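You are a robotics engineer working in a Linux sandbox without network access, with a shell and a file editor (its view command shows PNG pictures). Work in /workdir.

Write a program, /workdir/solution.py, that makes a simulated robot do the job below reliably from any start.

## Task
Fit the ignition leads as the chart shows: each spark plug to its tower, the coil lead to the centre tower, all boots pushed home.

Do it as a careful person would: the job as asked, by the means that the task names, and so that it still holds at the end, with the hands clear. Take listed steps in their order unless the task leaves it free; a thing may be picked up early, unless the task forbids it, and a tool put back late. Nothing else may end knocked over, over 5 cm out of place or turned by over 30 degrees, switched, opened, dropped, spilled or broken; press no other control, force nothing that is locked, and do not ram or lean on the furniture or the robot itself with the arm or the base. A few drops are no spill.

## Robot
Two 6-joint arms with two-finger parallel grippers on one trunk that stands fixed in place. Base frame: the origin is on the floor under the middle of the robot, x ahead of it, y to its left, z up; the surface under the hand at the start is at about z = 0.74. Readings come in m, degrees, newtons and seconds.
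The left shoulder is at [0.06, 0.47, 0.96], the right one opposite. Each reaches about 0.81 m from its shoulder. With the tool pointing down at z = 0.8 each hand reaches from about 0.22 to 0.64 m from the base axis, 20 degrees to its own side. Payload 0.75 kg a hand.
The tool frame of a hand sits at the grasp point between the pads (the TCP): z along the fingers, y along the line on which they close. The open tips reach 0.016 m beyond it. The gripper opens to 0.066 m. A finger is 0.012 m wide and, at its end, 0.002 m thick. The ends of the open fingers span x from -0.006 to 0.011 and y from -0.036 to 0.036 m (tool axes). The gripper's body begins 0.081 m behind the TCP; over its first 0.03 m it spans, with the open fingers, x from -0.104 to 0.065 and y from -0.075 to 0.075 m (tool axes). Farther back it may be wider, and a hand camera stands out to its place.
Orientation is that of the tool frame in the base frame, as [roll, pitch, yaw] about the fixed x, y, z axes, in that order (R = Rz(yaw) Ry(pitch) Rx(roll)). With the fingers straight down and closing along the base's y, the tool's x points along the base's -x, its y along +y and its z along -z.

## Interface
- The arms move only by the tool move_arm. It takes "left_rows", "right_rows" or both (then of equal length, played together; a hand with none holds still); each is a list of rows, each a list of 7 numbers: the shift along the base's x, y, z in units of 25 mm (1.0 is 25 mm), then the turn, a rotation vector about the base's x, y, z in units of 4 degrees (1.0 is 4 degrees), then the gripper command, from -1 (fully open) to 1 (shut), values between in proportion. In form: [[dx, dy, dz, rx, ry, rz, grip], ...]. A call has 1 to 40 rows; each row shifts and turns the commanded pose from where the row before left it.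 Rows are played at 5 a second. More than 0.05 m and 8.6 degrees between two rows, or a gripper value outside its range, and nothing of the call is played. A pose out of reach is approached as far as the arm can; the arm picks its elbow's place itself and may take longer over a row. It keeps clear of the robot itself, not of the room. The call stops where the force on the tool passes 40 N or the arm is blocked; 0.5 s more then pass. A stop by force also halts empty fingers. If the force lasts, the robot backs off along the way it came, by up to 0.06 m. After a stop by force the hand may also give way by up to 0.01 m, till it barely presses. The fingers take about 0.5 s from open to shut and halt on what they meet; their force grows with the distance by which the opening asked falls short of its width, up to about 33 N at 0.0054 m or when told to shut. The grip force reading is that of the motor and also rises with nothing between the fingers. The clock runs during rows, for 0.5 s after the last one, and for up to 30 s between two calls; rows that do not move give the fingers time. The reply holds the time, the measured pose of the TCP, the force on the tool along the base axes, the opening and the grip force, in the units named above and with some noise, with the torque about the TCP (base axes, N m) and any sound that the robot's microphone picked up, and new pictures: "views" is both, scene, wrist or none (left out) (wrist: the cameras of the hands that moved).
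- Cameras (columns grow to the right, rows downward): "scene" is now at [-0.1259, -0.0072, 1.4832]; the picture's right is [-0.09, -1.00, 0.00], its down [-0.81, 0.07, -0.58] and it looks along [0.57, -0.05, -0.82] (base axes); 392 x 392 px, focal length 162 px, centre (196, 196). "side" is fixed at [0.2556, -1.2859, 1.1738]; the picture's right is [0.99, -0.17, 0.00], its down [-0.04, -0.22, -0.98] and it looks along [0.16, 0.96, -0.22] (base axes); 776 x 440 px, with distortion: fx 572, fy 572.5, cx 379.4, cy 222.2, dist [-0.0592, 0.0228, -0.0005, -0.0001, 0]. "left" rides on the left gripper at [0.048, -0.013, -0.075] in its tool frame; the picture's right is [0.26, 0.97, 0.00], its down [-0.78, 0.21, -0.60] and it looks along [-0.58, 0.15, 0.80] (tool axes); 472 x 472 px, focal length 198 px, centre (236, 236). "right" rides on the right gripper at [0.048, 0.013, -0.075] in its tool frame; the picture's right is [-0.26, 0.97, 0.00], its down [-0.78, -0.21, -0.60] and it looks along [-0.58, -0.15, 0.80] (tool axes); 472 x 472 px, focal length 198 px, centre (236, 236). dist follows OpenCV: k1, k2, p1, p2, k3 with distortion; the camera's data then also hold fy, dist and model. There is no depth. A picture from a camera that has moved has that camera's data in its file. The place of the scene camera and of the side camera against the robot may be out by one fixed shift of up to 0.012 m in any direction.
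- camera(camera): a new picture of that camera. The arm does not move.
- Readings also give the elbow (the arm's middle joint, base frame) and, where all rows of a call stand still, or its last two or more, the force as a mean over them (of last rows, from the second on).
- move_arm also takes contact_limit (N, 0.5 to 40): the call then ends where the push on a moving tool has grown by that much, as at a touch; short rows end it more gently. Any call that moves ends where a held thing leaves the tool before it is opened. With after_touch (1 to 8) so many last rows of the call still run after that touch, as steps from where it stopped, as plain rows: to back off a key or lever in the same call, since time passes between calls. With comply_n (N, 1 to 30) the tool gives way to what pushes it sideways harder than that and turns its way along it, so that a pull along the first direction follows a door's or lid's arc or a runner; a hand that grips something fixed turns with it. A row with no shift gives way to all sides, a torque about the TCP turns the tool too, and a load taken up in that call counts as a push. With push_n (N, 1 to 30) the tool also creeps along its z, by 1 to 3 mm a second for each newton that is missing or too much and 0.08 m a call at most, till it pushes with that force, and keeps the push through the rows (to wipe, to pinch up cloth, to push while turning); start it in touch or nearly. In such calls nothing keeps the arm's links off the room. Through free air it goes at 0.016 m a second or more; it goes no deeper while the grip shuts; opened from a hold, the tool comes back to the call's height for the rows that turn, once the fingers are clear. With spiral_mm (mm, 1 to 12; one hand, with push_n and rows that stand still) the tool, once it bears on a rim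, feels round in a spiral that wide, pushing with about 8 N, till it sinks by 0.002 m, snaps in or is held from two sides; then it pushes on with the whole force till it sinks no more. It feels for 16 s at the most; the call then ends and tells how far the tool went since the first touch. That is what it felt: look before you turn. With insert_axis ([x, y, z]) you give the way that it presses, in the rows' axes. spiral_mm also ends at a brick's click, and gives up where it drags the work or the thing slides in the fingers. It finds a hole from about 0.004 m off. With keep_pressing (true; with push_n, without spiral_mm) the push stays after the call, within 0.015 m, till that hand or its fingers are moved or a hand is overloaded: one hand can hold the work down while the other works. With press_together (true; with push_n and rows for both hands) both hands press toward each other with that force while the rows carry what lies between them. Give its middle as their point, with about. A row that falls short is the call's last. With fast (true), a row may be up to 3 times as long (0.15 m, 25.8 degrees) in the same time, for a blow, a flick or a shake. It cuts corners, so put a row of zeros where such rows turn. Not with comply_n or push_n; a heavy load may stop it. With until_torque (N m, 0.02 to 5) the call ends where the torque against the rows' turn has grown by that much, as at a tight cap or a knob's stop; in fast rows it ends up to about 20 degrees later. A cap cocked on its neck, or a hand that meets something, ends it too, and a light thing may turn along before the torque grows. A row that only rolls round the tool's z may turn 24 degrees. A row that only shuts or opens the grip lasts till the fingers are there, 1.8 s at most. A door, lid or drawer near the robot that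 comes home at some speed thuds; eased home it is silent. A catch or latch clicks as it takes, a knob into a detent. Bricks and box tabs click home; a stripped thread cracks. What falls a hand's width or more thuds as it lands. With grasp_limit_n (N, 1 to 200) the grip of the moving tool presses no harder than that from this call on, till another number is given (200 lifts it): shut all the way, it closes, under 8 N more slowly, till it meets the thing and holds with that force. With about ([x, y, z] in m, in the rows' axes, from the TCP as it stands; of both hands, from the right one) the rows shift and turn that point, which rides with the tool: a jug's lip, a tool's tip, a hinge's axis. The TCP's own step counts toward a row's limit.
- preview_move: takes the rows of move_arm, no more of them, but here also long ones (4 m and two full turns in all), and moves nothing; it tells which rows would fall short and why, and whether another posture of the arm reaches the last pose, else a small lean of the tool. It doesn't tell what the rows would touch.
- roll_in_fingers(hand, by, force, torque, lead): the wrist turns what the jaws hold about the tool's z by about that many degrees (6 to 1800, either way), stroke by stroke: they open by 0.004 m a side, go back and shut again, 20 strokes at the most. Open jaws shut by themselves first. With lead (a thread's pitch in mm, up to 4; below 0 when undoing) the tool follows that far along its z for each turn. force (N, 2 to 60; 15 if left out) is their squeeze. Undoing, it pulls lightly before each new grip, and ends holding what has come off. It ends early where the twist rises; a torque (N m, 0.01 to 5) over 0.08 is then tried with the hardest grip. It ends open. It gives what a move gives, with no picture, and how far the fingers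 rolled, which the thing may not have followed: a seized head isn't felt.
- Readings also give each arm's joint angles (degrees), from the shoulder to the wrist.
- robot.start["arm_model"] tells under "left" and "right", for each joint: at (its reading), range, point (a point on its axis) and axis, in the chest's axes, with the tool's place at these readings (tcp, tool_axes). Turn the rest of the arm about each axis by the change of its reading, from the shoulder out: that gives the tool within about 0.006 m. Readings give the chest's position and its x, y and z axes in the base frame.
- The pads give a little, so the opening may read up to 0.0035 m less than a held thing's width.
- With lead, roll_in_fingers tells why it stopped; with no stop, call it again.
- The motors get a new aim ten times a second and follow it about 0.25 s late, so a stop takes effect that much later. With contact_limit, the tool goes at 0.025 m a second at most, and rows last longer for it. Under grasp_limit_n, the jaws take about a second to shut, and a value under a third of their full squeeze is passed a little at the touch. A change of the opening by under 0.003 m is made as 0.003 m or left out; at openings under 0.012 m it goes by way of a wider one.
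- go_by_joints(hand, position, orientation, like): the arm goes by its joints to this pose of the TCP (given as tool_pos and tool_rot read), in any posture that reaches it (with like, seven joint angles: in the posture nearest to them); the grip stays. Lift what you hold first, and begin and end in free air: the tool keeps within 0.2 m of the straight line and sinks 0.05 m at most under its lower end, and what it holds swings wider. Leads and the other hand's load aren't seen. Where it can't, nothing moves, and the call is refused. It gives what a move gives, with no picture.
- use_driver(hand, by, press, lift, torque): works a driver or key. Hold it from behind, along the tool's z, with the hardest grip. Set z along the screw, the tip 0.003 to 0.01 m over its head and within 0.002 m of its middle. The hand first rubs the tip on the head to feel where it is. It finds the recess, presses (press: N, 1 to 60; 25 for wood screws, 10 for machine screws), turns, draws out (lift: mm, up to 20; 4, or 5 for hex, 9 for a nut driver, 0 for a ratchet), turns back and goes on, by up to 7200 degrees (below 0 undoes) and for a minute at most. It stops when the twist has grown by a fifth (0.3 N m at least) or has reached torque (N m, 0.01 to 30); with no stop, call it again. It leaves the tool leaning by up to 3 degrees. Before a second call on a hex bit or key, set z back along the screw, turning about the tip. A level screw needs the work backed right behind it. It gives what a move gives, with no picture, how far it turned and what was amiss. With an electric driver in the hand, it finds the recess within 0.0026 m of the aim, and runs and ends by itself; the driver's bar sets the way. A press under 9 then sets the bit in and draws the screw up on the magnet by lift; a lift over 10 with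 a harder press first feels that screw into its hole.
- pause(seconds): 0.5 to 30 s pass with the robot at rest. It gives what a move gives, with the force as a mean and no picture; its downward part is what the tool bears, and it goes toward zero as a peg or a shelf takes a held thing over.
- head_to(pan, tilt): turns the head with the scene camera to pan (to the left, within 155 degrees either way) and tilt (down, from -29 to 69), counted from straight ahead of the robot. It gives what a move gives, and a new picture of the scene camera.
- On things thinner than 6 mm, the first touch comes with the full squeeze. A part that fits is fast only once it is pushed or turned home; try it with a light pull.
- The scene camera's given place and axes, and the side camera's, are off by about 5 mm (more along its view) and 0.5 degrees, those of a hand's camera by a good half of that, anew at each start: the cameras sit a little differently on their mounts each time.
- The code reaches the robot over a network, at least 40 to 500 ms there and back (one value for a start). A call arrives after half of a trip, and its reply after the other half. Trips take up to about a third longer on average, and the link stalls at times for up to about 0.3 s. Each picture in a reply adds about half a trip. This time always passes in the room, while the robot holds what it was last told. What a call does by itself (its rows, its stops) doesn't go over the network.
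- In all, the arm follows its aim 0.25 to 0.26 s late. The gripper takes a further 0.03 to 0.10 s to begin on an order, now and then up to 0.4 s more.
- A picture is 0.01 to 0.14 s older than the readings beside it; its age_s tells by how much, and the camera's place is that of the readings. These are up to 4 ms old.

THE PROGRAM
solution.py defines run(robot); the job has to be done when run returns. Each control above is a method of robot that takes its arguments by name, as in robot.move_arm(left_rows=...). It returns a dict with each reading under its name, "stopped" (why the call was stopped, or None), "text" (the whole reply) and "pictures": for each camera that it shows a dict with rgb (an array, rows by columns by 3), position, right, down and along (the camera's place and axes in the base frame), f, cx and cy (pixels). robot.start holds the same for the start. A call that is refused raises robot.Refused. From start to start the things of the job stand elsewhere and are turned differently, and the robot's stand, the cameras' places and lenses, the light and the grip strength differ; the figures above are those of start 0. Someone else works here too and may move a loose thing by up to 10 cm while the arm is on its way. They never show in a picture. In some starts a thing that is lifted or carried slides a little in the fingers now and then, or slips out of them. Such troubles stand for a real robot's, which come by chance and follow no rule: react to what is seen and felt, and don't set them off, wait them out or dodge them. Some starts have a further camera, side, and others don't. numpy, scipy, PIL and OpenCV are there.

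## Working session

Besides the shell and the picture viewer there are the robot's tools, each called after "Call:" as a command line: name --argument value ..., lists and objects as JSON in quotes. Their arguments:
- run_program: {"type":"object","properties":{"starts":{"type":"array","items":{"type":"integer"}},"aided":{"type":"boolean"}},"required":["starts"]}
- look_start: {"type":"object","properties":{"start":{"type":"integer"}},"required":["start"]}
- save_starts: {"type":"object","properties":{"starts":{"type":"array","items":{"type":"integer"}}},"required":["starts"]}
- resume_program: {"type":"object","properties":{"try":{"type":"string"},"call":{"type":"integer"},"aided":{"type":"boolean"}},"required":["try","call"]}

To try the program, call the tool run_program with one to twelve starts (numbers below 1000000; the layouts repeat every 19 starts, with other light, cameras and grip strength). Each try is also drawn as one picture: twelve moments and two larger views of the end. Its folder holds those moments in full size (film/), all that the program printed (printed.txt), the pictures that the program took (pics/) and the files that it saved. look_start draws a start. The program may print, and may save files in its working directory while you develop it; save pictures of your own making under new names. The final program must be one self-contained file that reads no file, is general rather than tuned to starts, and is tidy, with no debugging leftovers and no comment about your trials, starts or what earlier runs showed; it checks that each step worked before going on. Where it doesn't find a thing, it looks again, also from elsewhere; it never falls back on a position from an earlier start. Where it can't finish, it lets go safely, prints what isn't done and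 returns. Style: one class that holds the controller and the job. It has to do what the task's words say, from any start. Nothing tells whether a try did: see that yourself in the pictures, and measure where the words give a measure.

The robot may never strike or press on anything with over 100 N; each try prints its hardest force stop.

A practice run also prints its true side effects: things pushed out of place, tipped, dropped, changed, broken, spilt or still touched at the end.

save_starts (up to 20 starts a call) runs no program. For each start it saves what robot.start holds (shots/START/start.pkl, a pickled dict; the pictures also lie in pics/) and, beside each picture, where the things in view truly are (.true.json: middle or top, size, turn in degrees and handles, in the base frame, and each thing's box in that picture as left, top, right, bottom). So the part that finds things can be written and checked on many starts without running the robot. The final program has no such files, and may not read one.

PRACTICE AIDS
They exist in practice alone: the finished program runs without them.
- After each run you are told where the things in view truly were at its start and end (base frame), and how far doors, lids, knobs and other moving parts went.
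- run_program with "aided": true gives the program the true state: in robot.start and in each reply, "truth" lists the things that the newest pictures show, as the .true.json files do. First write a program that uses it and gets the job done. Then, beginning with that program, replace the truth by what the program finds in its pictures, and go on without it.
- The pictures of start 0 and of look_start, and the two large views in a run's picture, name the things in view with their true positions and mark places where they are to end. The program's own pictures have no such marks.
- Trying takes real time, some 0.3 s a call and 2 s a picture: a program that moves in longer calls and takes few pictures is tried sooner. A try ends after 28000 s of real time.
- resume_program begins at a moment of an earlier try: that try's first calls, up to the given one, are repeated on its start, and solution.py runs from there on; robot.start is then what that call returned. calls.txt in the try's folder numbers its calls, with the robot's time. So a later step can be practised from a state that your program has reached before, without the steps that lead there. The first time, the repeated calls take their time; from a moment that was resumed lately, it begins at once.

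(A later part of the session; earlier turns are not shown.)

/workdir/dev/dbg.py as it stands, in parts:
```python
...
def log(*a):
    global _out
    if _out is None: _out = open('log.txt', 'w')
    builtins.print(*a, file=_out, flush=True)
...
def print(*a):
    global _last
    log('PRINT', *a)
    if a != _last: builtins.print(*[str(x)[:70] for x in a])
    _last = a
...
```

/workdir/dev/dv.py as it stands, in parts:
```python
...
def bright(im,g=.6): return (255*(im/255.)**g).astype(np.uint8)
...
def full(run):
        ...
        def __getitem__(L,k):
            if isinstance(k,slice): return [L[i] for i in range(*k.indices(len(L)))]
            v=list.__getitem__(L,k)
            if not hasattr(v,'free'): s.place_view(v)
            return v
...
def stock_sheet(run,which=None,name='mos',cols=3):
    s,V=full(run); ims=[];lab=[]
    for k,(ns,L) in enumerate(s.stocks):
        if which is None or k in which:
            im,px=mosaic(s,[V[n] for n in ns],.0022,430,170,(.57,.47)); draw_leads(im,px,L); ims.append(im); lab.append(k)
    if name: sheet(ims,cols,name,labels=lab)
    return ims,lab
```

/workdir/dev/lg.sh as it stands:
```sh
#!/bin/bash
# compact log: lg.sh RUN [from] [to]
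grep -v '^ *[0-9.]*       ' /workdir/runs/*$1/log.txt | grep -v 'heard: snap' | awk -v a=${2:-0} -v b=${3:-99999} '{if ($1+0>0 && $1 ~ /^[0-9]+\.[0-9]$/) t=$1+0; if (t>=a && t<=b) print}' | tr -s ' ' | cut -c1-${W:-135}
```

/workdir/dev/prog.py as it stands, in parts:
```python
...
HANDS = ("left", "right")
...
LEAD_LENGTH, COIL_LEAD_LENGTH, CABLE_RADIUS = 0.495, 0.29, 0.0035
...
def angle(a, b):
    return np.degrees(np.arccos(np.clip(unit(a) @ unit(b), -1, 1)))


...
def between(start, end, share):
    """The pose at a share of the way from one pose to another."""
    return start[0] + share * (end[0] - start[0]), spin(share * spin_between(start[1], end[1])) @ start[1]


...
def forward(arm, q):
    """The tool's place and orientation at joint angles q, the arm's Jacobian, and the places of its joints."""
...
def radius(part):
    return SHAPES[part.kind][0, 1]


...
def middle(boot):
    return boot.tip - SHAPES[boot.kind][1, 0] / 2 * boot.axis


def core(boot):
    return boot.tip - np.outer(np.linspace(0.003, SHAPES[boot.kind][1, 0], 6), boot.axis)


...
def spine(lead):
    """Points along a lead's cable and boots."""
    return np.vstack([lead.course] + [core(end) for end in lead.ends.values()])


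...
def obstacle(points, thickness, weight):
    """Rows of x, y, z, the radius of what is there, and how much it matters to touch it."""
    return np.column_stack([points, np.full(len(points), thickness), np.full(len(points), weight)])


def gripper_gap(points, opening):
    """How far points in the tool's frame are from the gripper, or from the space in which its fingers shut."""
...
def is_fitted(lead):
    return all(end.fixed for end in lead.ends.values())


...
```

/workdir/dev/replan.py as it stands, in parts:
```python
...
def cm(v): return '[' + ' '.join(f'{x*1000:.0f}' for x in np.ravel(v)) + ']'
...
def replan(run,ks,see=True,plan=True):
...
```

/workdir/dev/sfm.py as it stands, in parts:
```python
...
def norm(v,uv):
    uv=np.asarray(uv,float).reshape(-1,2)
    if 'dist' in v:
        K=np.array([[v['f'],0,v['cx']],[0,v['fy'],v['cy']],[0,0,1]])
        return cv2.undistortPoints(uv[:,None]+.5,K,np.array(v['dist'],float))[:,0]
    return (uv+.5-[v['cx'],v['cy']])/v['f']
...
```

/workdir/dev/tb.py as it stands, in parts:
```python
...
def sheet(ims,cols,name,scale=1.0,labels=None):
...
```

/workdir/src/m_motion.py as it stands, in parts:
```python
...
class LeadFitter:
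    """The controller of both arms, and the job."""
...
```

```bash
cd /workdir; cp -r src src_021; W=150 dev/lg.sh 021_start86 0 1150 | grep -v "PUSH\|held" | head -90
```

```text
 71.6 STOCK 0 cpu 16s views 30 - 41
 71.6 plan b[431 355 745]h97e0s0.96 0.7
 71.6 plan r[198 -51 700]h-153e-31s0.66 None
 71.6 spot [344 -160 748] 4.1+4.7 7s
 71.6 DRAG? 4.5 4.5 c[283 -13 748]h-158e-13s0.00 3s
 71.6 PICK right c[283 -13 748]h-158e-13s0.00 cost 4.5 slant 85 head 22 roll 0 front 0.279
 152.3 STOCK 1 cpu 16s views 44 - 55
 152.3 plan b[429 372 747]h75e3s0.96 0.4
 152.3 plan r[334 -162 749]h-92e5s0.74 None
 152.3 spot [349 -158 748] 2.2+4.0 8s
 152.3 DRAG? 4.1 4.1 c[337 -97 746]h-91e-0s0.00 4s
 152.3 PICK right c[337 -97 746]h-91e-0s0.00 cost 4.1 slant 75 head -91 roll 0 front 0.337
 203.5 [reply] stopped in row 4 (right hand): the force on the tool changed by as much as was asked; the commanded pose now lies on the row's line, as
 230.1 STOCK 2 cpu 16s views 58 - 69
 230.1 plan b[430 378 746]h74e0s0.96 0.6
 230.1 plan r[352 -156 756]h-83e2s0.94 2.5
 230.1 FIT the lead of plug 1
 230.1 PICK left b[430 378 746]h74e0s0.96 cost 0.6 slant 60 head 74 roll 0 front 0.421
 230.1 PICK right r[352 -156 756]h-83e2s0.94 cost 2.5 slant 50 head -83 roll 16 front 0.335
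 276.5 TUG 455 -> 490 [ 1. -5. 1.] [ 3. 10. -3.]
 288.2 SIGHT l [5.0 6.5] slant 58 moved [-1.9 0.7] f0.65 
 314.1 PRESS left from -7 to 31.1 on True snapped True 22:6 24:9 25:12 26:15 30:18 !
 324.9 SIGHT r [1.1 7.4] slant 55 moved [1.3 -2.6] f0.61 
 344.6 PRESS right from -7 to 18.0 on True snapped True 13:6 17:9 !
 369.6 STOCK 3 cpu 15s views 91 - 102
 369.6 plan b[368 237 760]h82e-57s0.60 0.1
 369.6 plan r[374 -180 755]h-120e-62s0.60 0.3
 369.6 FIT the lead of plug 2
 369.6 PICK left b[368 237 760]h82e-57s0.60 cost 0.1 slant 60 head 82 roll 0 front 0.302
 369.6 PICK right r[374 -180 755]h-120e-62s0.60 cost 0.3 slant 50 head -120 roll 0 front 0.302
 414.4 TUG 406 -> 486 [ 6. -7. -2.] [ 2. 6. -2.]
 427.1 SIGHT l [3.7 8.1] slant 66 moved [-1.7 -2.3] f0.72 
 453.8 PRESS left from -6 to 30.6 on True snapped True 22:6 23:9 24:12 26:15 30:18 !
 464.3 SIGHT r [1.9 9.1] slant 53 moved [0.1 -1.2] f0.70 
 484.4 PRESS right from -6 to 15.7 on True snapped True 12:6 !
 508.1 STOCK 4 cpu 14s views 121 - 132
 508.1 plan b[349 268 746]h89e-1s0.93 5.4
 508.1 plan r[357 -278 749]h-86e-4s0.95 1.2
 508.1 spot [299 251 747] 0.5+0.5 5s
 508.1 DRAG? 3.4 3.4 b[349 268 746]h89e-1s0.93 2s
 508.1 FIT the lead of plug 3
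 508.1 PICK left b[349 268 746]h89e-1s0.93 cost 5.4 slant 79 head 101 roll 16 front 0.287
 508.1 PICK right r[357 -278 749]h-86e-4s0.95 cost 1.2 slant 51 head -74 roll 1 front 0.287
 560.2 TUG 465 -> 484 [ 7. -10. -4.] [ 4. 7. -3.]
 561.7 [reply] None ['heard: pop']
 570.8 SIGHT l [4.0 10.9] slant 75 moved [0.5 2.7] f0.85 
 596.2 PRESS left from -6 to 33.0 on True snapped True 7:6 16:9 18:12 23:15 25:18 !
 607.4 SIGHT r [0.2 8.8] slant 55 moved [2.6 -0.5] f0.68 
 630.9 PRESS right from -6 to 17.4 on True snapped True 13:6 13:9 14:12 17:15 !
 655.1 STOCK 5 cpu 12s views 156 - 167
 655.1 plan b[458 125 819]h1e-22GUESS None
 655.1 spot [381 97 747] 0.6+1.7 3s
 655.1 DRAG? None 0s
PRINT Setback: nothing that is seen can be taken for the lead of plug 1
 687.7 STOCK 6 cpu 12s views 168 - 179
 687.7 plan b[459 129 822]h4e-18GUESS None
 687.7 spot [381 107 747] 0.5+1.0 2s
 687.7 DRAG? None 0s
PRINT Setback: nothing that is seen can be taken for the lead of plug 1
 720.0 STOCK 7 cpu 14s views 180 - 191
 720.0 plan b[467 19 805]h-43e-20GUESS None
 720.0 spot [381 97 747] 0.9+0.7 2s
 720.0 DRAG? None 0s
PRINT Setback: nothing that is seen can be taken for the lead of plug 1
 754.4 STOCK 8 cpu 13s views 192 - 203
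 754.4 plan b[465 15 802]h-47e-23GUESS None
 754.4 spot [381 97 747] 0.9+0.7 2s
 754.4 DRAG? None 0s
PRINT Setback: nothing that is seen can be taken for the lead of plug 1
 787.9 STOCK 9 cpu 13s views 204 - 215
 787.9 plan b[456 134 826]h11e-14GUESS None
 787.9 spot [381 107 747] 0.5+0.7 1s
 787.9 DRAG? None 0s
PRINT Setback: nothing that is seen can be taken for the lead of plug 1
 820.0 STOCK 10 cpu 13s views 216 - 227
 820.0 plan b[458 129 819]h7e-24GUESS None
 820.0 spot [381 107 747] 0.7+0.7 1s
 820.0 DRAG? None 0s
PRINT Setback: nothing that is seen can be taken for the lead of plug 1
 852.3 STOCK 11 cpu 13s views 228 - 239
 852.3 plan b[465 18 797]h-47e-23GUESS None
 852.3 spot [381 97 747] 0.9+0.7 2s
 852.3 DRAG? None 0s
PRINT Setback: nothing that is seen can be taken for the lead of plug 1
 885.1 STOCK 12 cpu 14s views 240 - 251
 885.1 plan b[338 107 1062]h79e39GUESS None
 885.1 spot [356 107 747] 0.1+0.6 1s
 885.1 DRAG? None 0s
PRINT Setback: nothing that is seen can be taken for the lead of plug 1
 919.7 STOCK 13 cpu 14s views 252 - 263
```

View /workdir/runs/021_start86/film.png

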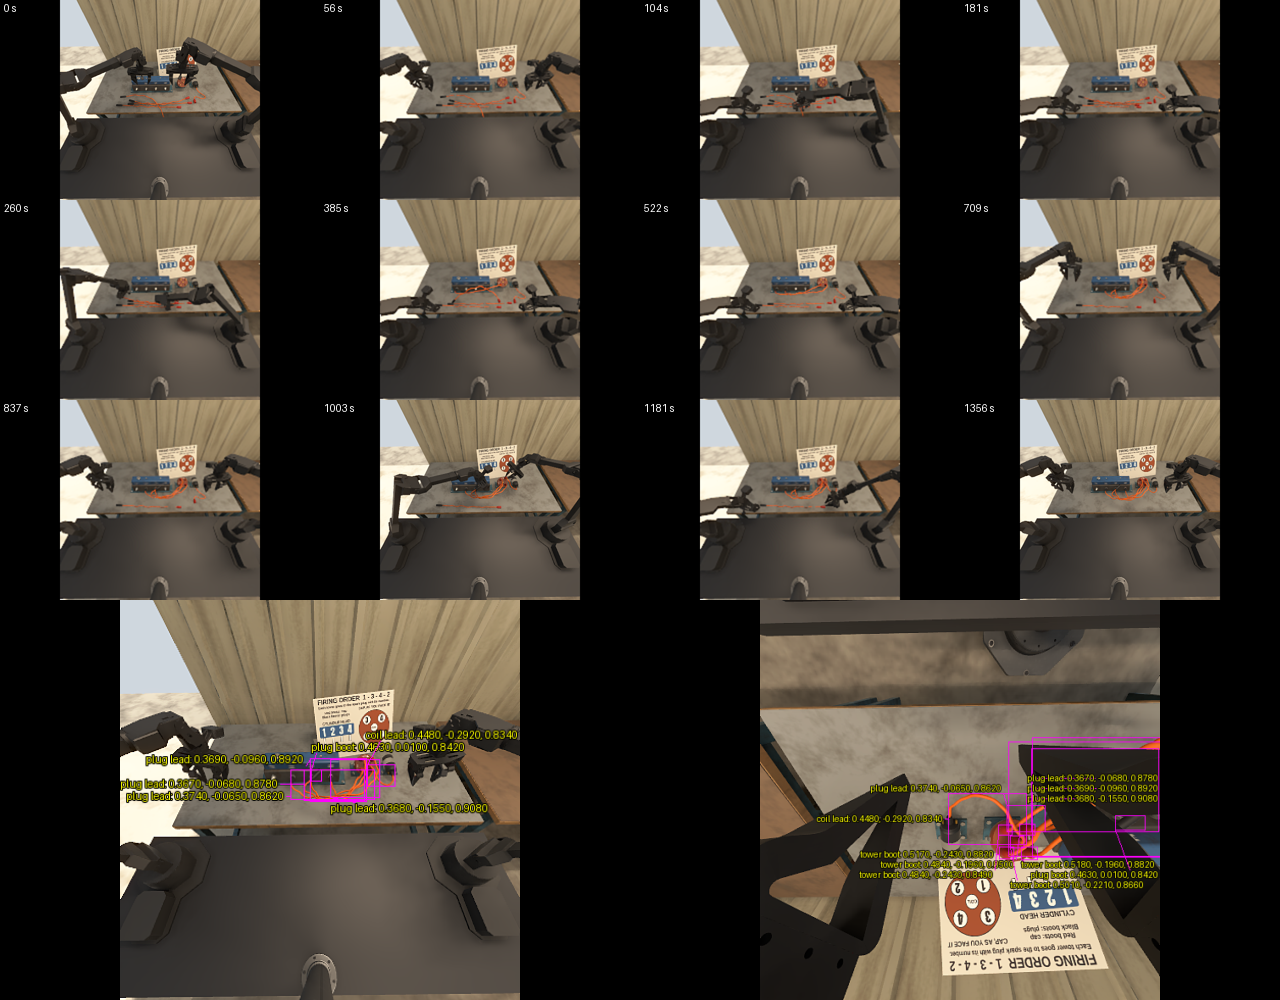

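```bash
cd /workdir; awk '$1+0>540 && $1+0<568' runs/021_start86/log.txt | tr -s ' ' | cut -c1-130; cat > dev/t.py <<'E'
import sys; sys.path.insert(0,'/workdir/dev')
from dv import *
s,V=full('021_start86')
ims=[];lab=[]
for k in (2,3,4,5):
    ns,L=s.stocks[k]
    for n in (ns[6],ns[8],ns[4]): ims.append(bright(V[n].rgb)[:330]); lab.append(f'{k}:{n}')
sheet(ims,3,'a',labels=lab)
stock_sheet('021_start86',(0,1,2,3,4,5),'b',2)
for l in s.stocks[4][1]: print((l.course[::5]*1000).round().astype(int).tolist())
E
python3 dev/t.py
```

```text
 542.3 pick l at [366 251 795] err [0.6 -0.3 -1.4] [ 0.1 0.3 -0.1] F [ 6. -5. -2.] op 0.0276
 543.1 pick l at [362 255 787] err [-1.1 2.2 -1.4] [ 0.2 -0. -0.1] F [ 3. -2. 1.] op 0.0276
 544.0 pick l at [362 254 785] err [1.2 -0.3 3.5] [-0.2 -0.4 0.3] F [ 2. -1. 2.] op 0.0276
 544.7 pick l at [362 254 782] err [0.9 -0.8 0.5] [-0.3 -0.1 0.1] F [-5. 2. 2.] op 0.0276
 546.0 pick l at [358 257 773] err [0.3 0.2 0.9] [ 0. -0.3 0.2] F [ 4. -2. 3.] op 0.0276
 547.0 pick l at [356 257 767] err [1.4 -0.9 2.3] [-0.1 -0.5 0.3] F [ 5. -2. 6.] op 0.0276
 547.8 pick l at [355 257 762] err [0.9 -1.4 1.7] [-0.4 -0.2 -0.2] F [ 5. -3. 6.] op 0.0276
 548.6 pick l at [354 259 761] err [-0.2 -0.0 0.6] [ 0.1 0.1 -0. ] F [ 5. -2. 7.] op 0.0276
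 549.4 pick r at [349 -242 788] err [-0.2 0.9 -0.7] [0.3 0.2 0.3] F [ 4. 4. -2.] op 0.0368
 550.2 pick r at [349 -247 783] err [-0.9 0.1 0.2] [ 0.2 0.1 -0. ] F [1. 1. 2.] op 0.0368
 551.2 pick r at [351 -252 775] err [-0.6 -0.2 -0.6] [ 0. -0.1 0.1] F [-0. 1. 2.] op 0.0368
 552.1 pick r at [353 -257 767] err [-0.2 -0.1 -0.5] [-0. 0.1 -0.1] F [1. 0. 1.] op 0.0368
 553.0 pick r at [355 -261 762] err [-0.1 0.8 0.3] [-0.2 0. 0.1] F [1. 2. 2.] op 0.0368
 553.8 pick r at [355 -263 758] err [-0.1 0.2 -0.1] [-0.1 -0. 0.1] F [0. 1. 2.] op 0.0368
 555.0 held left [4.5 0.0 10.2] slant 79 0.018
 555.0 held right [2.5 0.0 7.5] slant 54 0.0132
 557.0 lift_plug_lead l at [357 257 781] err [-3.2 2.0 -6.7] [ 0.5 1.3 -0.5] F [ 1. 0. -3.] op 0.018
 557.0 lift_plug_lead r at [353 -249 786] err [1.8 1.1 -1.2] [ 0.5 -0.3 -0.3] F [ 0. -2. -3.] op 0.0132
 557.9 lift_plug_lead l at [356 261 781] err [-0.4 -3.0 0.6] [-0.4 -0.4 0.1] F [ 6. -6. -3.] op 0.018
 557.9 lift_plug_lead r at [352 -255 788] err [-0.9 1.6 1.4] [-0.1 0.1 -0. ] F [ 3. 4. -3.] op 0.0132
 558.6 lift_plug_lead l at [356 263 781] err [-0.8 -3.5 0.5] [-0.1 -0.2 -0.2] F [ 1. -4. 1.] op 0.018
 558.6 lift_plug_lead r at [352 -257 788] err [-1.3 1.8 1.4] [-0. 0. 0.1] F [ 2. 5. -3.] op 0.0132
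 559.5 lift_plug_lead l at [356 264 782] err [-0.8 -5.1 1.1] [-0.3 -0.3 -0.1] F [ 5. -8. -4.] op 0.018
 559.5 lift_plug_lead r at [351 -259 788] err [-1.6 2.1 1.1] [ 0.1 -0.1 0.1] F [ 3. 6. -3.] op 0.0132
 560.2 lift_plug_lead l at [356 265 782] err [-0.7 -6.9 1.6] [-0.4 -0.4 -0.1] F [ 7. -10. -4.] op 0.018
 560.2 lift_plug_lead r at [352 -260 789] err [-1.2 3.8 2.0] [ 0.3 -0.2 0.2] F [ 4. 7. -3.] op 0.0132
 560.2 TUG 465 -> 484 [ 7. -10. -4.] [ 4. 7. -3.]
 561.7 [reply] None ['heard: pop']
 561.7 lift_plug_lead l at [323 254 802] err [1.1 -1.7 3.3] [-0.5 -0.2 0. ] F [ 5. -6. -3.] op 0.018
 561.7 lift_plug_lead r at [322 -251 797] err [-0.1 -0.2 1.9] [-0.4 0.2 0.4] F [-2. -4. 1.] op 0.0132
 562.5 lift_plug_lead l at [321 244 797] err [-1.2 2.3 -1.1] [ 0.3 -0.1 0. ] F [-3. 4. 1.] op 0.018
 562.5 lift_plug_lead r at [322 -264 795] err [-0.3 0.5 -0.2] [-0.1 -0.3 -0.2] F [ 3. 4. -3.] op 0.0132
 563.7 lift_plug_lead l at [324 239 877] err [1.5 -2.2 -1.6] [0.2 0. 0.1] F [ 0. -1. -4.] op 0.018
 563.7 lift_plug_lead r at [323 -263 874] err [1.4 2.1 -1.0] [ 0.6 -0.4 0.1] F [-1. -0. -3.] op 0.0132
 565.1 lift_plug_lead l at [320 252 978] err [-1.6 -10.1 -10.0] [0.2 0.6 0.3] F [ 8. -18. -14.] op 0.018
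 565.1 lift_plug_lead r at [324 -243 985] err [2.1 1.4 -0.3] [-0.2 0.1 0.1] F [ 0. 0. -2.] op 0.0132
[[428, 215, 826], [389, 192, 844], [371, 150, 858], [369, 100, 862], [362, 52, 865], [366, 4, 871], [369, -40, 883], [393, -83, 887], [414, -127, 894], [439, -168, 889], [472, -192, 862]]
[[429, 125, 826], [388, 114, 851], [359, 81, 872], [361, 32, 875], [366, -16, 879], [369, -66, 878], [371, -111, 885], [368, -159, 894], [391, -199, 896], [430, -220, 875], [474, -238, 861]]
[[334, 334, 746], [332, 285, 743], [332, 235, 743], [326, 187, 744], [328, 138, 742], [317, 91, 740], [324, 47, 741], [318, -2, 740], [319, -52, 741], [315, -101, 747], [313, -150, 749]]
[[348, 234, 747], [351, 185, 741], [352, 136, 742], [348, 87, 744], [352, 38, 741], [351, -11, 740], [358, -55, 744], [354, -104, 742], [355, -153, 741], [354, -202, 747], [355, -252, 751]]
[[517, -359, 778], [477, -376, 766], [453, -415, 749], [420, -433, 741], [416, -389, 740], [431, -343, 747]]
```

View /workdir/v/a.png

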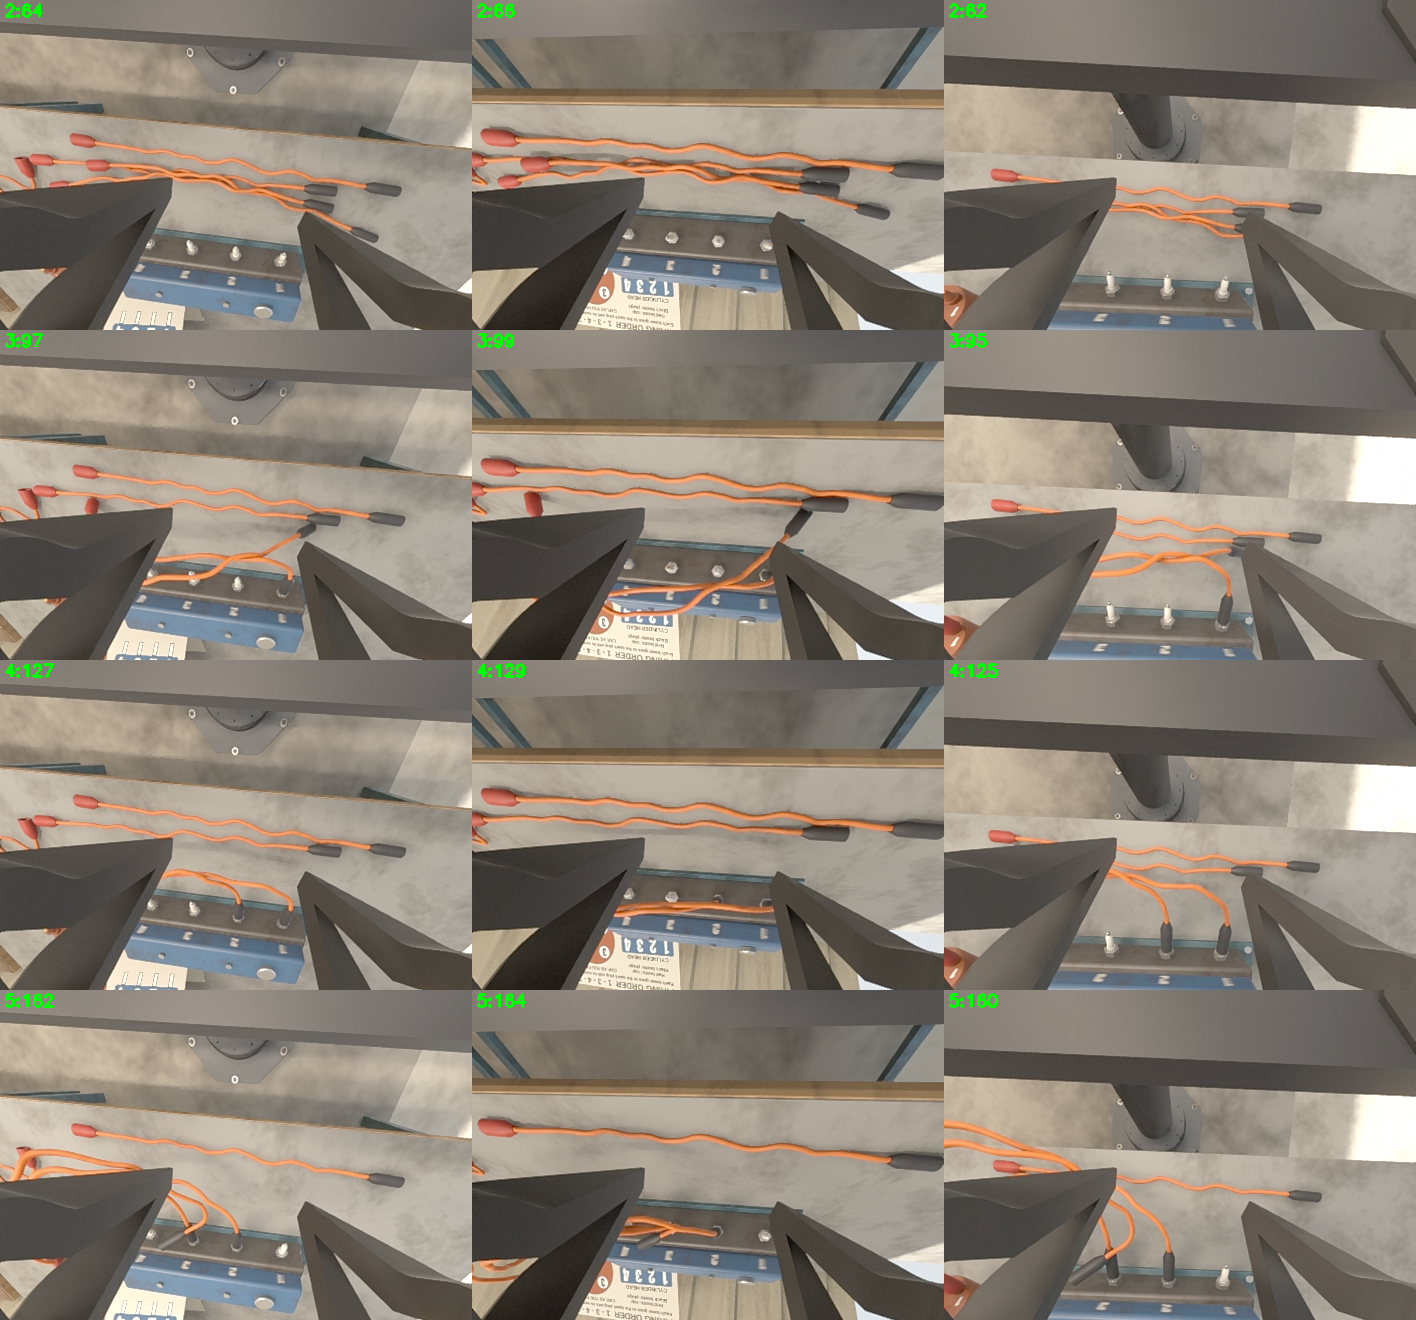

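View /workdir/v/b.png

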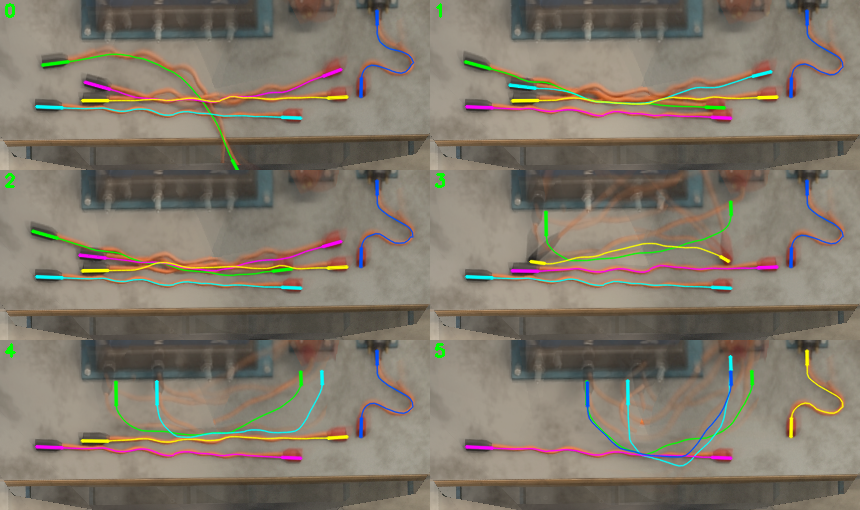

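```bash
cd /workdir; cat > dev/t.py <<'E'
import sys; sys.path.insert(0,'/workdir/dev')
from dv import *
s,V=full('021_start86'); arm=s.arms['left']; l=s.stocks[4][1][0]
P=np.vstack([core(l.ends['black']),l.course[:16]])
ms=[m for m in s.data['moves'] if m[1]=='left' and 535<m[0]<566]
def show(t,p,R,op):
    loc=(P-p)@R; g=gripper_gap(loc,op); i=g.argmin(); j=g[:6].argmin()
    print(t,(p*1000).round(),f'gap {g[i]*1000:.0f} at k={i-6}',(loc[i]*1000).round(),f'boot gap {g[j]*1000-9:.0f}',(loc[j]*1000).round())
for a,b in zip(ms,ms[1:]):
    A,B=(forward(arm,m[3]+arm.errors[:6])[:2] for m in (a,b))
    if norm(A[0]-B[0])>.02: show('   mid',*between(A,B,.5),b[7])
    if norm(A[0]-B[0])>.006: show(round(b[0],1),*B,b[7])
E
python3 dev/t.py; W=150 dev/lg.sh 021_start106 | grep -v "PUSH\|held\|plan" | sed -n 1,70p
```

```text
543.1 [362. 255. 787.] gap -3 at k=6 [ 57.   9. -75.] boot gap 8 [ 40. -56. -63.]
546.0 [358. 257. 773.] gap -12 at k=4 [ 45.  -6. -84.] boot gap 11 [ 39. -55. -77.]
547.0 [356. 257. 767.] gap -9 at k=3 [ 41. -15. -88.] boot gap 11 [ 38. -55. -83.]
557.0 [357. 257. 781.] gap -10 at k=5 [ 50.   0. -82.] boot gap 10 [ 38. -57. -73.]
   mid [340. 259. 792.] gap 2 at k=6 [ 63. -28. -75.] boot gap 26 [ 42. -89. -53.]
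561.7 [323. 254. 802.] gap 28 at k=8 [ 74. -52. -67.] boot gap 57 [  34. -116.  -26.]
562.5 [321. 244. 797.] gap 26 at k=9 [ 71. -51. -75.] boot gap 54 [  23. -118.  -29.]
   mid [322. 242. 837.] gap 45 at k=9 [ 77. -50. -35.] boot gap 87 [  29. -116.   11.]
563.7 [324. 239. 877.] gap 71 at k=5 [ 53. -66.  23.] boot gap 103 [  35. -115.   50.]
   mid [322. 246. 928.] gap 98 at k=6 [ 76. -62.  66.] boot gap 131 [  51. -117.   98.]
565.1 [320. 252. 978.] gap 138 at k=7 [ 99. -59. 109.] boot gap 170 [  67. -120.  146.]
 97.8 STOCK 0 cpu 16s views 30 - 41
 97.8 FIT the lead of plug 1
 97.8 PICK left b[388 242 755]h73e0s0.86 cost 0.7 slant 60 head 73 roll -16 front 0.365
 97.8 PICK right r[314 -294 751]h-94e-0s0.94 cost 0.3 slant 50 head -94 roll 0 front 0.316
 160.4 TUG 455 -> 481 [ 3. -7. -3.] [ 4. 7. -4.]
 174.2 SIGHT l [1.4 10.5] slant 72 moved [1.8 -6.0] f0.68 
 213.4 PRESS left from -5 to 31.3 on True snapped True 20:6 24:9 25:12 25:15 26:18 28:21 !
 217.0 [reply] stopped in row 4 (left hand): the force on the tool passed its limit at 45 N (the readings are from after the stop); the commanded pose
PRINT Setback: stopped in row 4 (left hand): the force on the tool passed its limit at 45 N (the readings are from after the stop); the commanded pose
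 228.3 SIGHT r [2.0 9.1] slant 54 moved [1.7 -1.2] f0.66 
 260.0 PRESS right from -6 to 16.3 on True snapped True 12:6 12:9 13:12 16:15 !
 293.1 STOCK 1 cpu 13s views 66 - 77
 293.1 spot [361 -111 752] 1.0+2.0 5s
 293.1 DRAG? 6.1 7.4 r[468 -107 751]h-78e-2s0.95 2s
 293.1 PICK right r[468 -107 751]h-78e-2s0.95 cost 6.1 slant 93 head 67 roll -15 front 0.296
 373.6 STOCK 2 cpu 15s views 80 - 91
 373.6 FIT the lead of plug 2
 373.6 PICK left b[373 415 748]h97e0s0.93 cost 0.8 slant 60 head 97 roll 0 front 0.283
 373.6 PICK right r[365 -128 751]h-91e1s0.92 cost 1.8 slant 60 head -91 roll 0 front 0.283
 431.6 TUG 456 -> 490 [ 2. -5. 1.] [ 5. 12. -3.]
 446.2 SIGHT l [4.1 12.8] slant 62 moved [-0.1 0.5] f0.59 
 492.1 PRESS left from -6 to 34.0 on True snapped True 21:6 25:9 25:12 26:15 27:18 29:21 !
 505.9 SIGHT r [-1.8 10.1] slant 53 moved [4.7 1.7] f0.81 
 537.6 PRESS right from -7 to 15.9 on True snapped True 12:6 14:9 !
 571.4 STOCK 3 cpu 13s views 114 - 125
 571.4 FIT the lead of plug 3
 571.4 PICK left b[277 327 748]h121e-3s0.92 cost 2.3 slant 70 head 121 roll 0 front 0.252
 571.4 PICK right r[455 -185 751]h-75e-0s0.96 cost 3.0 slant 70 head -75 roll 8 front 0.252
 637.4 TUG 473 -> 488 [ 3. -5. -4.] [ 2. 12. -3.]
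 652.7 SIGHT l [4.6 8.1] slant 63 moved [-1.6 3.6] f0.69 
 689.5 [reply] stopped in row 1 (left hand): the force on the tool passed its limit at 40 N (the readings are from after the stop); the commanded pose
 690.7 PRESS left from -6 to 29.1 on True snapped True 18:6 24:9 25:12 26:15 26:18 30:21 !
 704.8 SIGHT r [1.4 12.5] slant 71 moved [1.2 -1.1] f0.74 
 736.8 PRESS right from -6 to 17.0 on True snapped True 12:6 13:9 16:12 !
 771.2 STOCK 4 cpu 13s views 149 - 160
 771.2 FIT the coil lead
 771.2 PICK right r[359 -373 751]h-179e-0s0.97 cost 0.7 slant 50 head -179 roll 0 front 0.403
 831.8 SIGHT r [1.9 9.1] slant 53 moved [1.1 -1.0] f0.74 
 858.1 PRESS right from -6 to 16.7 on True snapped True 17:6 !
 892.9 STOCK 5 cpu 14s views 168 - 179
 892.9 FIT the lead of plug 4
 892.9 PICK left b[321 432 749]h88e0s0.92 cost 1.4 slant 65 head 88 roll 0 front 0.245
 892.9 PICK right r[303 -112 751]h-92e-0s0.93 cost 1.4 slant 55 head -92 roll 0 front 0.245
 955.0 TUG 460 -> 492 [ 4. -8. -3.] [ 4. 14. -3.]
 969.8 SIGHT l [5.7 11.7] slant 66 moved [-1.7 -0.6] f0.71 
1013.2 PRESS left from -6 to 30.4 on True snapped True 22:6 24:9 23:12 24:15 26:18 !
1027.4 SIGHT r [1.3 10.2] slant 54 moved [1.4 0.1] f0.70 
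1059.7 PRESS right from -6 to 15.4 on True snapped True 10:6 11:9 15:12 !
1092.9 STOCK 6 cpu 11s views 201 - 212
PRINT All leads are fitted and home.
maxrss 332
```

```bash
cd /workdir; awk '($1+0>196 && $1+0<222)||($1+0>676 && $1+0<697)' runs/021_start106/log.txt | tr -s ' ' | cut -c1-140; grep -h "PRESS left" runs/02[01]*/log.txt | awk '{print $NF=="!" ? $(NF-1) : "none"}' | cut -d: -f2 | sort -n | uniq -c
```

```text
 196.4 lean 6N mouth [22.7 -0.7 -0.5] F [-16. 4. -1.] op 0.0174
 197.7 sight l [0.1 12.7] slant 80 moved [0.7 -1.7] f0.61 
 199.1 lean 9N mouth [24.5 -0.8 -0.7] F [-19. 4. -2.] op 0.0173
 200.3 sight l [0.7 12.8] slant 83 moved [-0.6 -1.1] f0.57 
 201.8 lean 12N mouth [24.5 -0.6 -0.8] F [-22. 5. -2.] op 0.0171
 203.0 sight l [0.3 12.8] slant 86 moved [0.3 -1.7] f0.68 
 204.4 lean 15N mouth [25.5 -0.5 -0.7] F [-25. 5. -2.] op 0.017
 205.6 sight l [0.8 12.7] slant 90 moved [-0.5 -2.0] f0.66 
 207.1 lean 18N mouth [25.6 -0.3 -1.0] F [-29. 5. -2.] op 0.017
 208.3 sight l [1.1 12.4] slant 92 moved [-0.4 -1.7] f0.64 
 209.8 lean 21N mouth [28.1 -0.6 -0.4] F [-28. 3. -2.] op 0.017
 211.0 [reply] None ['heard: snap']
 211.0 lean 21N mouth [31.5 -0.4 -0.6] F [-27. 3. -3.] op 0.017
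 212.2 lean 24N mouth [31.9 -0.1 -1.0] F [-36. 4. -4.] op 0.017
 213.4 lean 0N mouth [31.3 -0.2 -0.7] F [ 6. -3. 9.] op 0.017
 213.4 PRESS left from -5 to 31.3 on True snapped True 20:6 24:9 25:12 25:15 26:18 28:21 !
 217.0 [reply] stopped in row 4 (left hand): the force on the tool passed its limit at 45 N (the readings are from after the stop); the comm
 219.7 pushed r at [456 -196 938] err [1.0 0.8 -1.2] [0.2 0.1 0.2] F [8. 4. 0.] op 0.0123
 677.5 lean 9N mouth [23.7 -0.8 -1.3] F [-21. 10. 1.] op 0.017
 678.7 sight l [3.0 9.5] slant 73 moved [0.4 -2.0] f0.69 
 680.1 lean 12N mouth [25.3 -0.4 -0.4] F [-28. 12. -0.] op 0.017
 681.3 sight l [3.3 9.4] slant 75 moved [-0.3 -1.2] f0.62 
 682.8 lean 15N mouth [26.2 0.4 0.8] F [-36. 14. 0.] op 0.0173
 684.0 sight l [4.3 9.1] slant 75 moved [-1.0 0.1] f0.71 
 685.4 lean 18N mouth [25.8 0.2 0.7] F [-31. 10. 1.] op 0.017
 686.6 sight l [4.2 9.3] slant 76 moved [0.1 -0.2] f0.77 
 688.0 [reply] None ['heard: snap']
 688.0 lean 21N mouth [29.9 0.4 0.6] F [-37. 8. -2.] op 0.017
 689.5 [reply] stopped in row 1 (left hand): the force on the tool passed its limit at 40 N (the readings are from after the stop); the comm
 689.5 lean 24N mouth [29.2 0.3 0.9] F [-8. 6. 1.] op 0.017
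 690.7 lean 0N mouth [29.1 0.4 0.9] F [-6. 4. -2.] op 0.017
 690.7 PRESS left from -6 to 29.1 on True snapped True 18:6 24:9 25:12 26:15 26:18 30:21 !
 693.9 release l at [462 62 859] err [0.4 -1.0 -5.5] [ 0.2 0.2 -0.1] F [ 7. -6. -2.] op 0.0229
 696.5 pushed r at [492 -201 973] err [1.4 -0.5 -1.3] [-0. 0.5 0.2] F [-0. -1. -3.] op 0.0123
      2 none
     10 12
     12 15
     37 18
     18 21
      2 24
```

```bash
cd /workdir; grep -l "pop" runs/*/log.txt; cat > dev/t.py <<'E'
import sys; sys.path.insert(0,'/workdir/dev')
from dv import *
import os
for d in sorted(glob.glob('runs/02[01]*')+glob.glob('runs/019*')):
    run=os.path.basename(d)
    try: s,V=full(run)
    except Exception as e: continue
    T=[list.__getitem__(V,ns[0]).t for ns,L in s.stocks]; out=[]
    for k,(ns,L) in enumerate(s.stocks):
        F=[(i,l) for i,l in enumerate(L) if is_fitted(l)]
        for h in HANDS:
            arm=s.arms[h]; best=(1,)
            for m in s.data['moves']:
                if m[1]==h and T[k]<m[0]<(T+[1e9])[k+1] and m[2] in('pick','lift_plug_lead','lay_handy'):
                    p,R=forward(arm,m[3]+arm.errors[:6])[:2]
                    for i,l in F:
                        g=gripper_gap((l.course-p)@R,m[7])-.0035; j=g.argmin()
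                        if g[j]<best[0]: best=(g[j],j,m[2][:4],i)
            if best[0]<0: out.append(f'{k}{h[0]}:{best[0]*1000:.0f}@{best[1]}')
    print(run,*out)
s,V=full('021_start86')
for k in (0,1,2):
    L=s.stocks[k][1]
    for i,j in combinations(range(4),2):
        gaps=spine(L[i])[:,None]-spine(L[j]); m=norm(gaps[...,:2],axis=-1)<.008
        if m.any(): print(k,i,j,m.sum(),(gaps[m,2]*1000).round().astype(int)[:24])
E
python3 dev/t.py
```

```text
runs/021_start86/log.txt
019_start40 3r:-13@34 4l:-10@8 4r:-1@42 6r:-33@26
019_start41 2r:-19@27 3r:-12@40 4l:-14@2 4r:-1@36 6r:-11@34
019_start44 3r:-17@42 4l:-24@6 4r:-4@34 6r:-25@21
019_start47
019_start48 3r:-1@37 4l:-17@4 4r:-4@37 6r:-34@26
019_start49 1r:-33@37 2r:-24@18
019_start51 1r:-33@40 2l:-15@4 2r:-4@33 4r:-28@19
019_start52 1l:-23@5 2l:-5@1 2r:-10@38 4r:-5@30
019_start53 3r:-20@38 4l:-11@8 4r:-24@34 6r:-32@28
019_start54 3l:-19@10 4r:-2@45 6r:-27@28
020_start38 2l:-14@16 3l:-24@15 4r:-22@42 6r:-27@24
020_start39 3r:-32@33 4l:-8@3 4r:-3@33 6r:-11@36
020_start42 1r:-25@41 3r:-24@41 5l:-17@4 5r:-32@33
020_start43 2r:-20@33 3r:-33@36 4l:-4@4 4r:-4@35 6r:-25@21
020_start45 1r:-29@34 2l:-17@3 2r:-6@36 4r:-26@28
020_start46 2l:-5@7 3r:-35@34 5r:-33@26
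020_start50 2r:-33@39 3l:-16@6 5r:-12@36
020_start56 4r:-2@41 5r:-26@46 6l:-22@9 6r:-4@46 8r:-28@26
020_start66 3r:-25@38 4l:-1@3 4r:-13@33 5r:-16@35 7r:-32@24
020_start68 1r:-14@26 2r:-19@28 3r:-16@31 4r:-10@35 5r:-33@37 7r:-8@47 8l:-17@6
021_start106 1r:-27@39 2r:-17@37 3r:-18@43 5r:-22@23
021_start71 1l:-25@4 3l:-3@1 3r:-2@31 5r:-10@15
021_start72 3r:-24@36 4l:-6@8 4r:-1@31 6r:-26@24
021_start73 2l:-18@10 3r:-7@39 5r:-25@21
021_start75 3l:-4@7 3r:-23@43 4l:-21@5 4r:-0@44 6r:-34@26
021_start78 5l:-1@7 5r:-23@32 6l:-6@7 6r:-24@34 8r:-34@27
021_start79 3r:-9@33 4l:-16@5 6r:-30@26
021_start85 3r:-27@39 4l:-4@8 4r:-20@35 6r:-30@17
021_start86 3l:-5@6 4l:-16@4 4r:-4@42 17r:-13@36
021_start87 1r:-29@39 2r:-11@29 3r:-30@40 5r:-34@15
0 0 1 3 [ 9 10 10]
0 0 2 3 [9 8 9]
0 0 3 2 [15 14]
0 2 3 31 [-2 -2 -2 -2 -2 -2 -2 -1  0  0  1  1  3  3  4  5  5  5  5  3  2  2  1  0]
1 0 1 36 [-1  0  0  0  1  0  0  1  1  1  2 -1  1 -2 -1 -2 -1 -3 -2 -2 -1 -1  0  0]
1 0 3 31 [-4 -3 -2 -1  0  1 -1  1 -1  1 -1  0 -2 -1 -2 -1 -1  0  0  0  0  1  0 -1]
1 1 3 29 [-4 -4 -3 -2 -1  0  1  1  0  0  0  0  0 -1  0  0 -2 -2 -2 -1 -2  0  0  2]
2 0 2 29 [-5 -5 -5 -5 -4 -3 -3 -1 -2  0  0  3  2  5  6  9 10  8  9 11 12 13 14 14]
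2 0 3 15 [-5 -3  2  7 12 10 12 12 14 15 15 14 17 16 17]
2 2 3 37 [-3 -2 -1  0  2  1  3  2  4  3  5  3  4  3  3  2  2  1  0  0 -1 -1 -2 -1]
```

```bash
cd /workdir; cat > dev/weights.py <<'E'
import sys; sys.path.insert(0,'/workdir/dev')
from replan import *
import replan as rp, io, contextlib
class Off2(Off):
    def pick(s,grasps): s.G=grasps; raise Done
    def lay_handy(s,*a):
        s.drag=True; r=super().lay_handy(*a); s.drag=False; return r
    def plan_spot(s,*a):
        s.spot=LeadFitter.plan_spot(s,*a); return s.spot
rp.Off=Off2
def pen(s,g):
    best=(1,0)
    for l in s.leads:
        if is_fitted(l):
            for p,R in g.poses:
                gap=gripper_gap((l.course-p)@R,g.opening)-.0035
                best=min(best,(gap.min(),gap.argmin()))
    return f'{best[0]*1000:.0f}@{best[1]}'
def make(w,n):
    def lo(lead):
        cable = np.vstack([lead.course, (lead.course[1:] + lead.course[:-1]) / 2])
        W=2
        if is_fitted(lead):
            d=norm(cable-lead.course[0],axis=1); W=np.where((d<n)&(lead.ends['black'].kind=='black'),w,.15)
        return np.vstack([obstacle(cable, CABLE_RADIUS, W)] + [obstacle(core(end), radius(end), 6 if end.fixed else 3) for end in lead.ends.values()])
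    return lo
for a in sys.argv[1:]:
    run,k=a.split(':'); out=[]
    for w,n in ((.15,0),(.5,.1),(1,.1)):
        prog.lead_obstacles=make(w,n)
        with contextlib.redirect_stdout(io.StringIO()): s,V=replan(run,[int(k)],False)
        g=s.G.get('left') or s.G['right']; R=g.poses[0][1]
        out.append(('DRAG' +cm(middle(s.spot.boot)[:2]) if getattr(s,'drag',0) else 'fit')+f' {g.part.kind[0]} {g.cost:.1f} s{angle(R[:,2], g.part.axis):.0f} r{np.degrees(np.arcsin(R[2,1])):.0f} {pen(s,g)}')
    print(a,cm(middle(g.part)[:2]) if g.part.kind!='cable' else '',' | '.join(out),flush=True)
E
export OMP_NUM_THREADS=1; (python3 dev/weights.py 021_start86:4 021_start71:1 021_start75:4 021_start79:4 020_start56:6 020_start38:3 > /tmp/a.txt & python3 dev/weights.py 020_start42:5 020_start45:2 020_start50:3 019_start44:4 019_start52:1 019_start54:3 > /tmp/b.txt; wait); cat /tmp/a.txt /tmp/b.txt
```

```text
021_start86:4 [349 268] fit b 5.4 s79 r16 -12@6 | DRAG[299 251] b 3.4 s95 r16 0@3 | DRAG[299 251] b 3.4 s95 r16 0@3
021_start71:1 [358 266] fit b 2.7 s54 r9 -26@6 | fit b 4.0 s75 r0 -7@8 | DRAG[357 346] b 2.3 s95 r8 -1@4
021_start75:4 [356 243] fit b 1.7 s60 r0 -26@6 | fit b 3.7 s75 r-16 -0@4 | DRAG[358 288] b 0.8 s105 r-0 12@1
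021_start79:4 [359 253] fit b 2.6 s61 r0 -14@7 | DRAG[361 291] b 0.4 s95 r0 10@5 | DRAG[361 291] b 0.4 s95 r0 10@5
020_start56:6 [356 243] fit b 1.8 s55 r0 -22@7 | DRAG[358 288] b 0.8 s105 r-0 14@1 | DRAG[358 288] b 0.8 s105 r-0 14@1
020_start38:3 [388 367] fit b 0.1 s55 r0 13@1 | fit b 0.1 s60 r0 26@1 | fit b 0.1 s60 r0 26@1
020_start42:5 [354 266] fit b 3.7 s65 r0 -14@2 | DRAG[309 265] b 0.5 s95 r0 12@5 | DRAG[309 265] b 0.5 s95 r0 12@5
020_start45:2 [360 253] fit b 2.2 s65 r0 -15@3 | fit b 3.8 s70 r-8 -6@3 | DRAG[362 266] b 1.2 s95 r0 10@6
020_start50:3 [349 251] fit b 2.3 s60 r0 -16@6 | fit b 3.4 s74 r-8 0@9 | fit b 3.9 s74 r-8 0@9
019_start44:4 [369 247] fit b 2.2 s56 r0 -26@7 | DRAG[359 264] b 0.7 s105 r-0 15@1 | DRAG[359 264] b 0.7 s105 r-0 15@1
019_start52:1  DRAG[379 328] c 5.9 s145 r-16 13@0 | DRAG[379 328] c 5.9 s145 r-16 13@0 | DRAG[379 328] c 5.9 s145 r-16 13@0
019_start54:3  fit b 3.0 s75 r-8 -29@10 | fit b 6.1 s70 r-8 -27@11 | DRAG[295 168] c 5.4 s76 r1 -18@17
```

```bash
cd /workdir; cat > dev/t.py <<'E'
import glob,re
rows={'l':[], 'r':[]}
for f in sorted(glob.glob('runs/02[01]*/log.txt')):
    cur=None
    for line in open(f):
        m=re.search(r'(SIGHT|sight) (l|r) \[(\S+) (\S+)\] slant (\d+)',line)
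        if m:
            if m[1]=='SIGHT': cur=[]
            cur.append(int(m[5])); h=m[2]; pos=(m[3],m[4])
        if 'PRESS' in line and cur: rows[h].append((max(cur)-cur[0],min(cur)-cur[0],f[5:-8],cur,pos,line.split('snapped')[1].split()[-2:])); cur=[cur[-1]]
for h in rows:
    R=sorted(rows[h],key=lambda r:-r[0]); print(h,len(R),[r[0] for r in R])
    for r in R[:9]: print('  ',r[2:])
    print('  max slant',sorted(max(r[3]) for r in R)[-12:], 'min',sorted(r[1] for r in R)[:6])
E
python3 dev/t.py
```

```text
l 81 [20, 13, 13, 11, 10, 9, 8, 7, 7, 6, 5, 5, 5, 4, 4, 4, 4, 3, 3, 3, 3, 3, 3, 3, 3, 3, 3, 3, 2, 2, 2, 2, 1, 1, 1, 1, 1, 1, 1, 1, 1, 1, 1, 1, 1, 1, 1, 0, 0, 0, 0, 0, 0, 0, 0, 0, 0, 0, 0, 0, 0, 0, 0, 0, 0, 0, 0, 0, 0, 0, 0, 0, 0, 0, 0, 0, 0, 0, 0, 0, 0]
   ('021_start106', [72, 75, 76, 80, 83, 86, 90, 92], ('1.1', '12.4'), ['28:21', '!'])
   ('021_start106', [63, 68, 69, 73, 75, 75, 76], ('4.2', '9.3'), ['30:21', '!'])
   ('021_start87', [57, 59, 64, 65, 66, 68, 70], ('2.4', '12.4'), ['27:18', '!'])
   ('021_start87', [62, 61, 68, 71, 73], ('3.4', '10.8'), ['26:12', '!'])
   ('021_start106', [62, 64, 65, 66, 67, 68, 69, 72], ('3.1', '14.8'), ['29:21', '!'])
   ('021_start87', [57, 59, 62, 62, 63, 64, 66], ('3.1', '12.0'), ['29:18', '!'])
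   ('021_start86', [75, 78, 81, 82, 83], ('5.6', '10.7'), ['25:18', '!'])
   ('021_start71', [64, 61, 66, 68, 69, 71], ('-3.6', '15.5'), ['35:9', '36:12'])
   ('021_start79', [55, 57, 57, 59, 62], ('4.7', '10.2'), ['24:12', '!'])
  max slant [75, 76, 76, 76, 76, 76, 76, 77, 78, 82, 83, 92] min [-3, -3, -3, -2, -2, -2]
r 99 [14, 13, 13, 12, 10, 10, 9, 9, 8, 8, 7, 7, 7, 7, 7, 6, 6, 6, 6, 6, 6, 6, 6, 6, 5, 5, 5, 5, 5, 5, 5, 5, 5, 5, 5, 5, 5, 4, 4, 4, 4, 4, 4, 4, 4, 4, 4, 3, 3, 3, 3, 3, 3, 3, 3, 3, 3, 3, 3, 3, 3, 3, 3, 3, 3, 3, 3, 2, 2, 2, 2, 2, 2, 2, 2, 2, 2, 2, 2, 1, 1, 1, 1, 1, 1, 1, 1, 1, 0, 0, 0, 0, 0, 0, 0, 0, 0, 0, 0]
   ('020_start42', [58, 63, 72, 72], ('4.8', '13.1'), ['16:9', '!'])
   ('020_start56', [72, 81, 82, 84, 85], ('2.5', '11.7'), ['17:12', '!'])
   ('021_start71', [70, 77, 81, 82, 83, 83], ('2.1', '11.1'), ['17:18', '!'])
   ('021_start85', [74, 80, 82, 85, 86, 86], ('3.1', '13.3'), ['16:15', '!'])
   ('021_start73', [47, 56, 57], ('5.8', '8.0'), ['15:9', '!'])
   ('021_start87', [54, 55, 57, 60, 61, 64, 62], ('3.9', '7.9'), ['16:21', '!'])
   ('020_start42', [55, 63, 63, 64], ('5.3', '10.7'), ['17:9', '!'])
   ('021_start106', [71, 77, 80, 79, 80], ('2.8', '13.5'), ['16:12', '!'])
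   ('020_start68', [72, 77, 80, 79, 79, 80, 80], ('4.5', '10.7'), ['14:18', '!'])
  max slant [72, 75, 75, 77, 78, 80, 80, 81, 83, 85, 86, 94] min [-8, -3, -2, -2, -1, -1]
```

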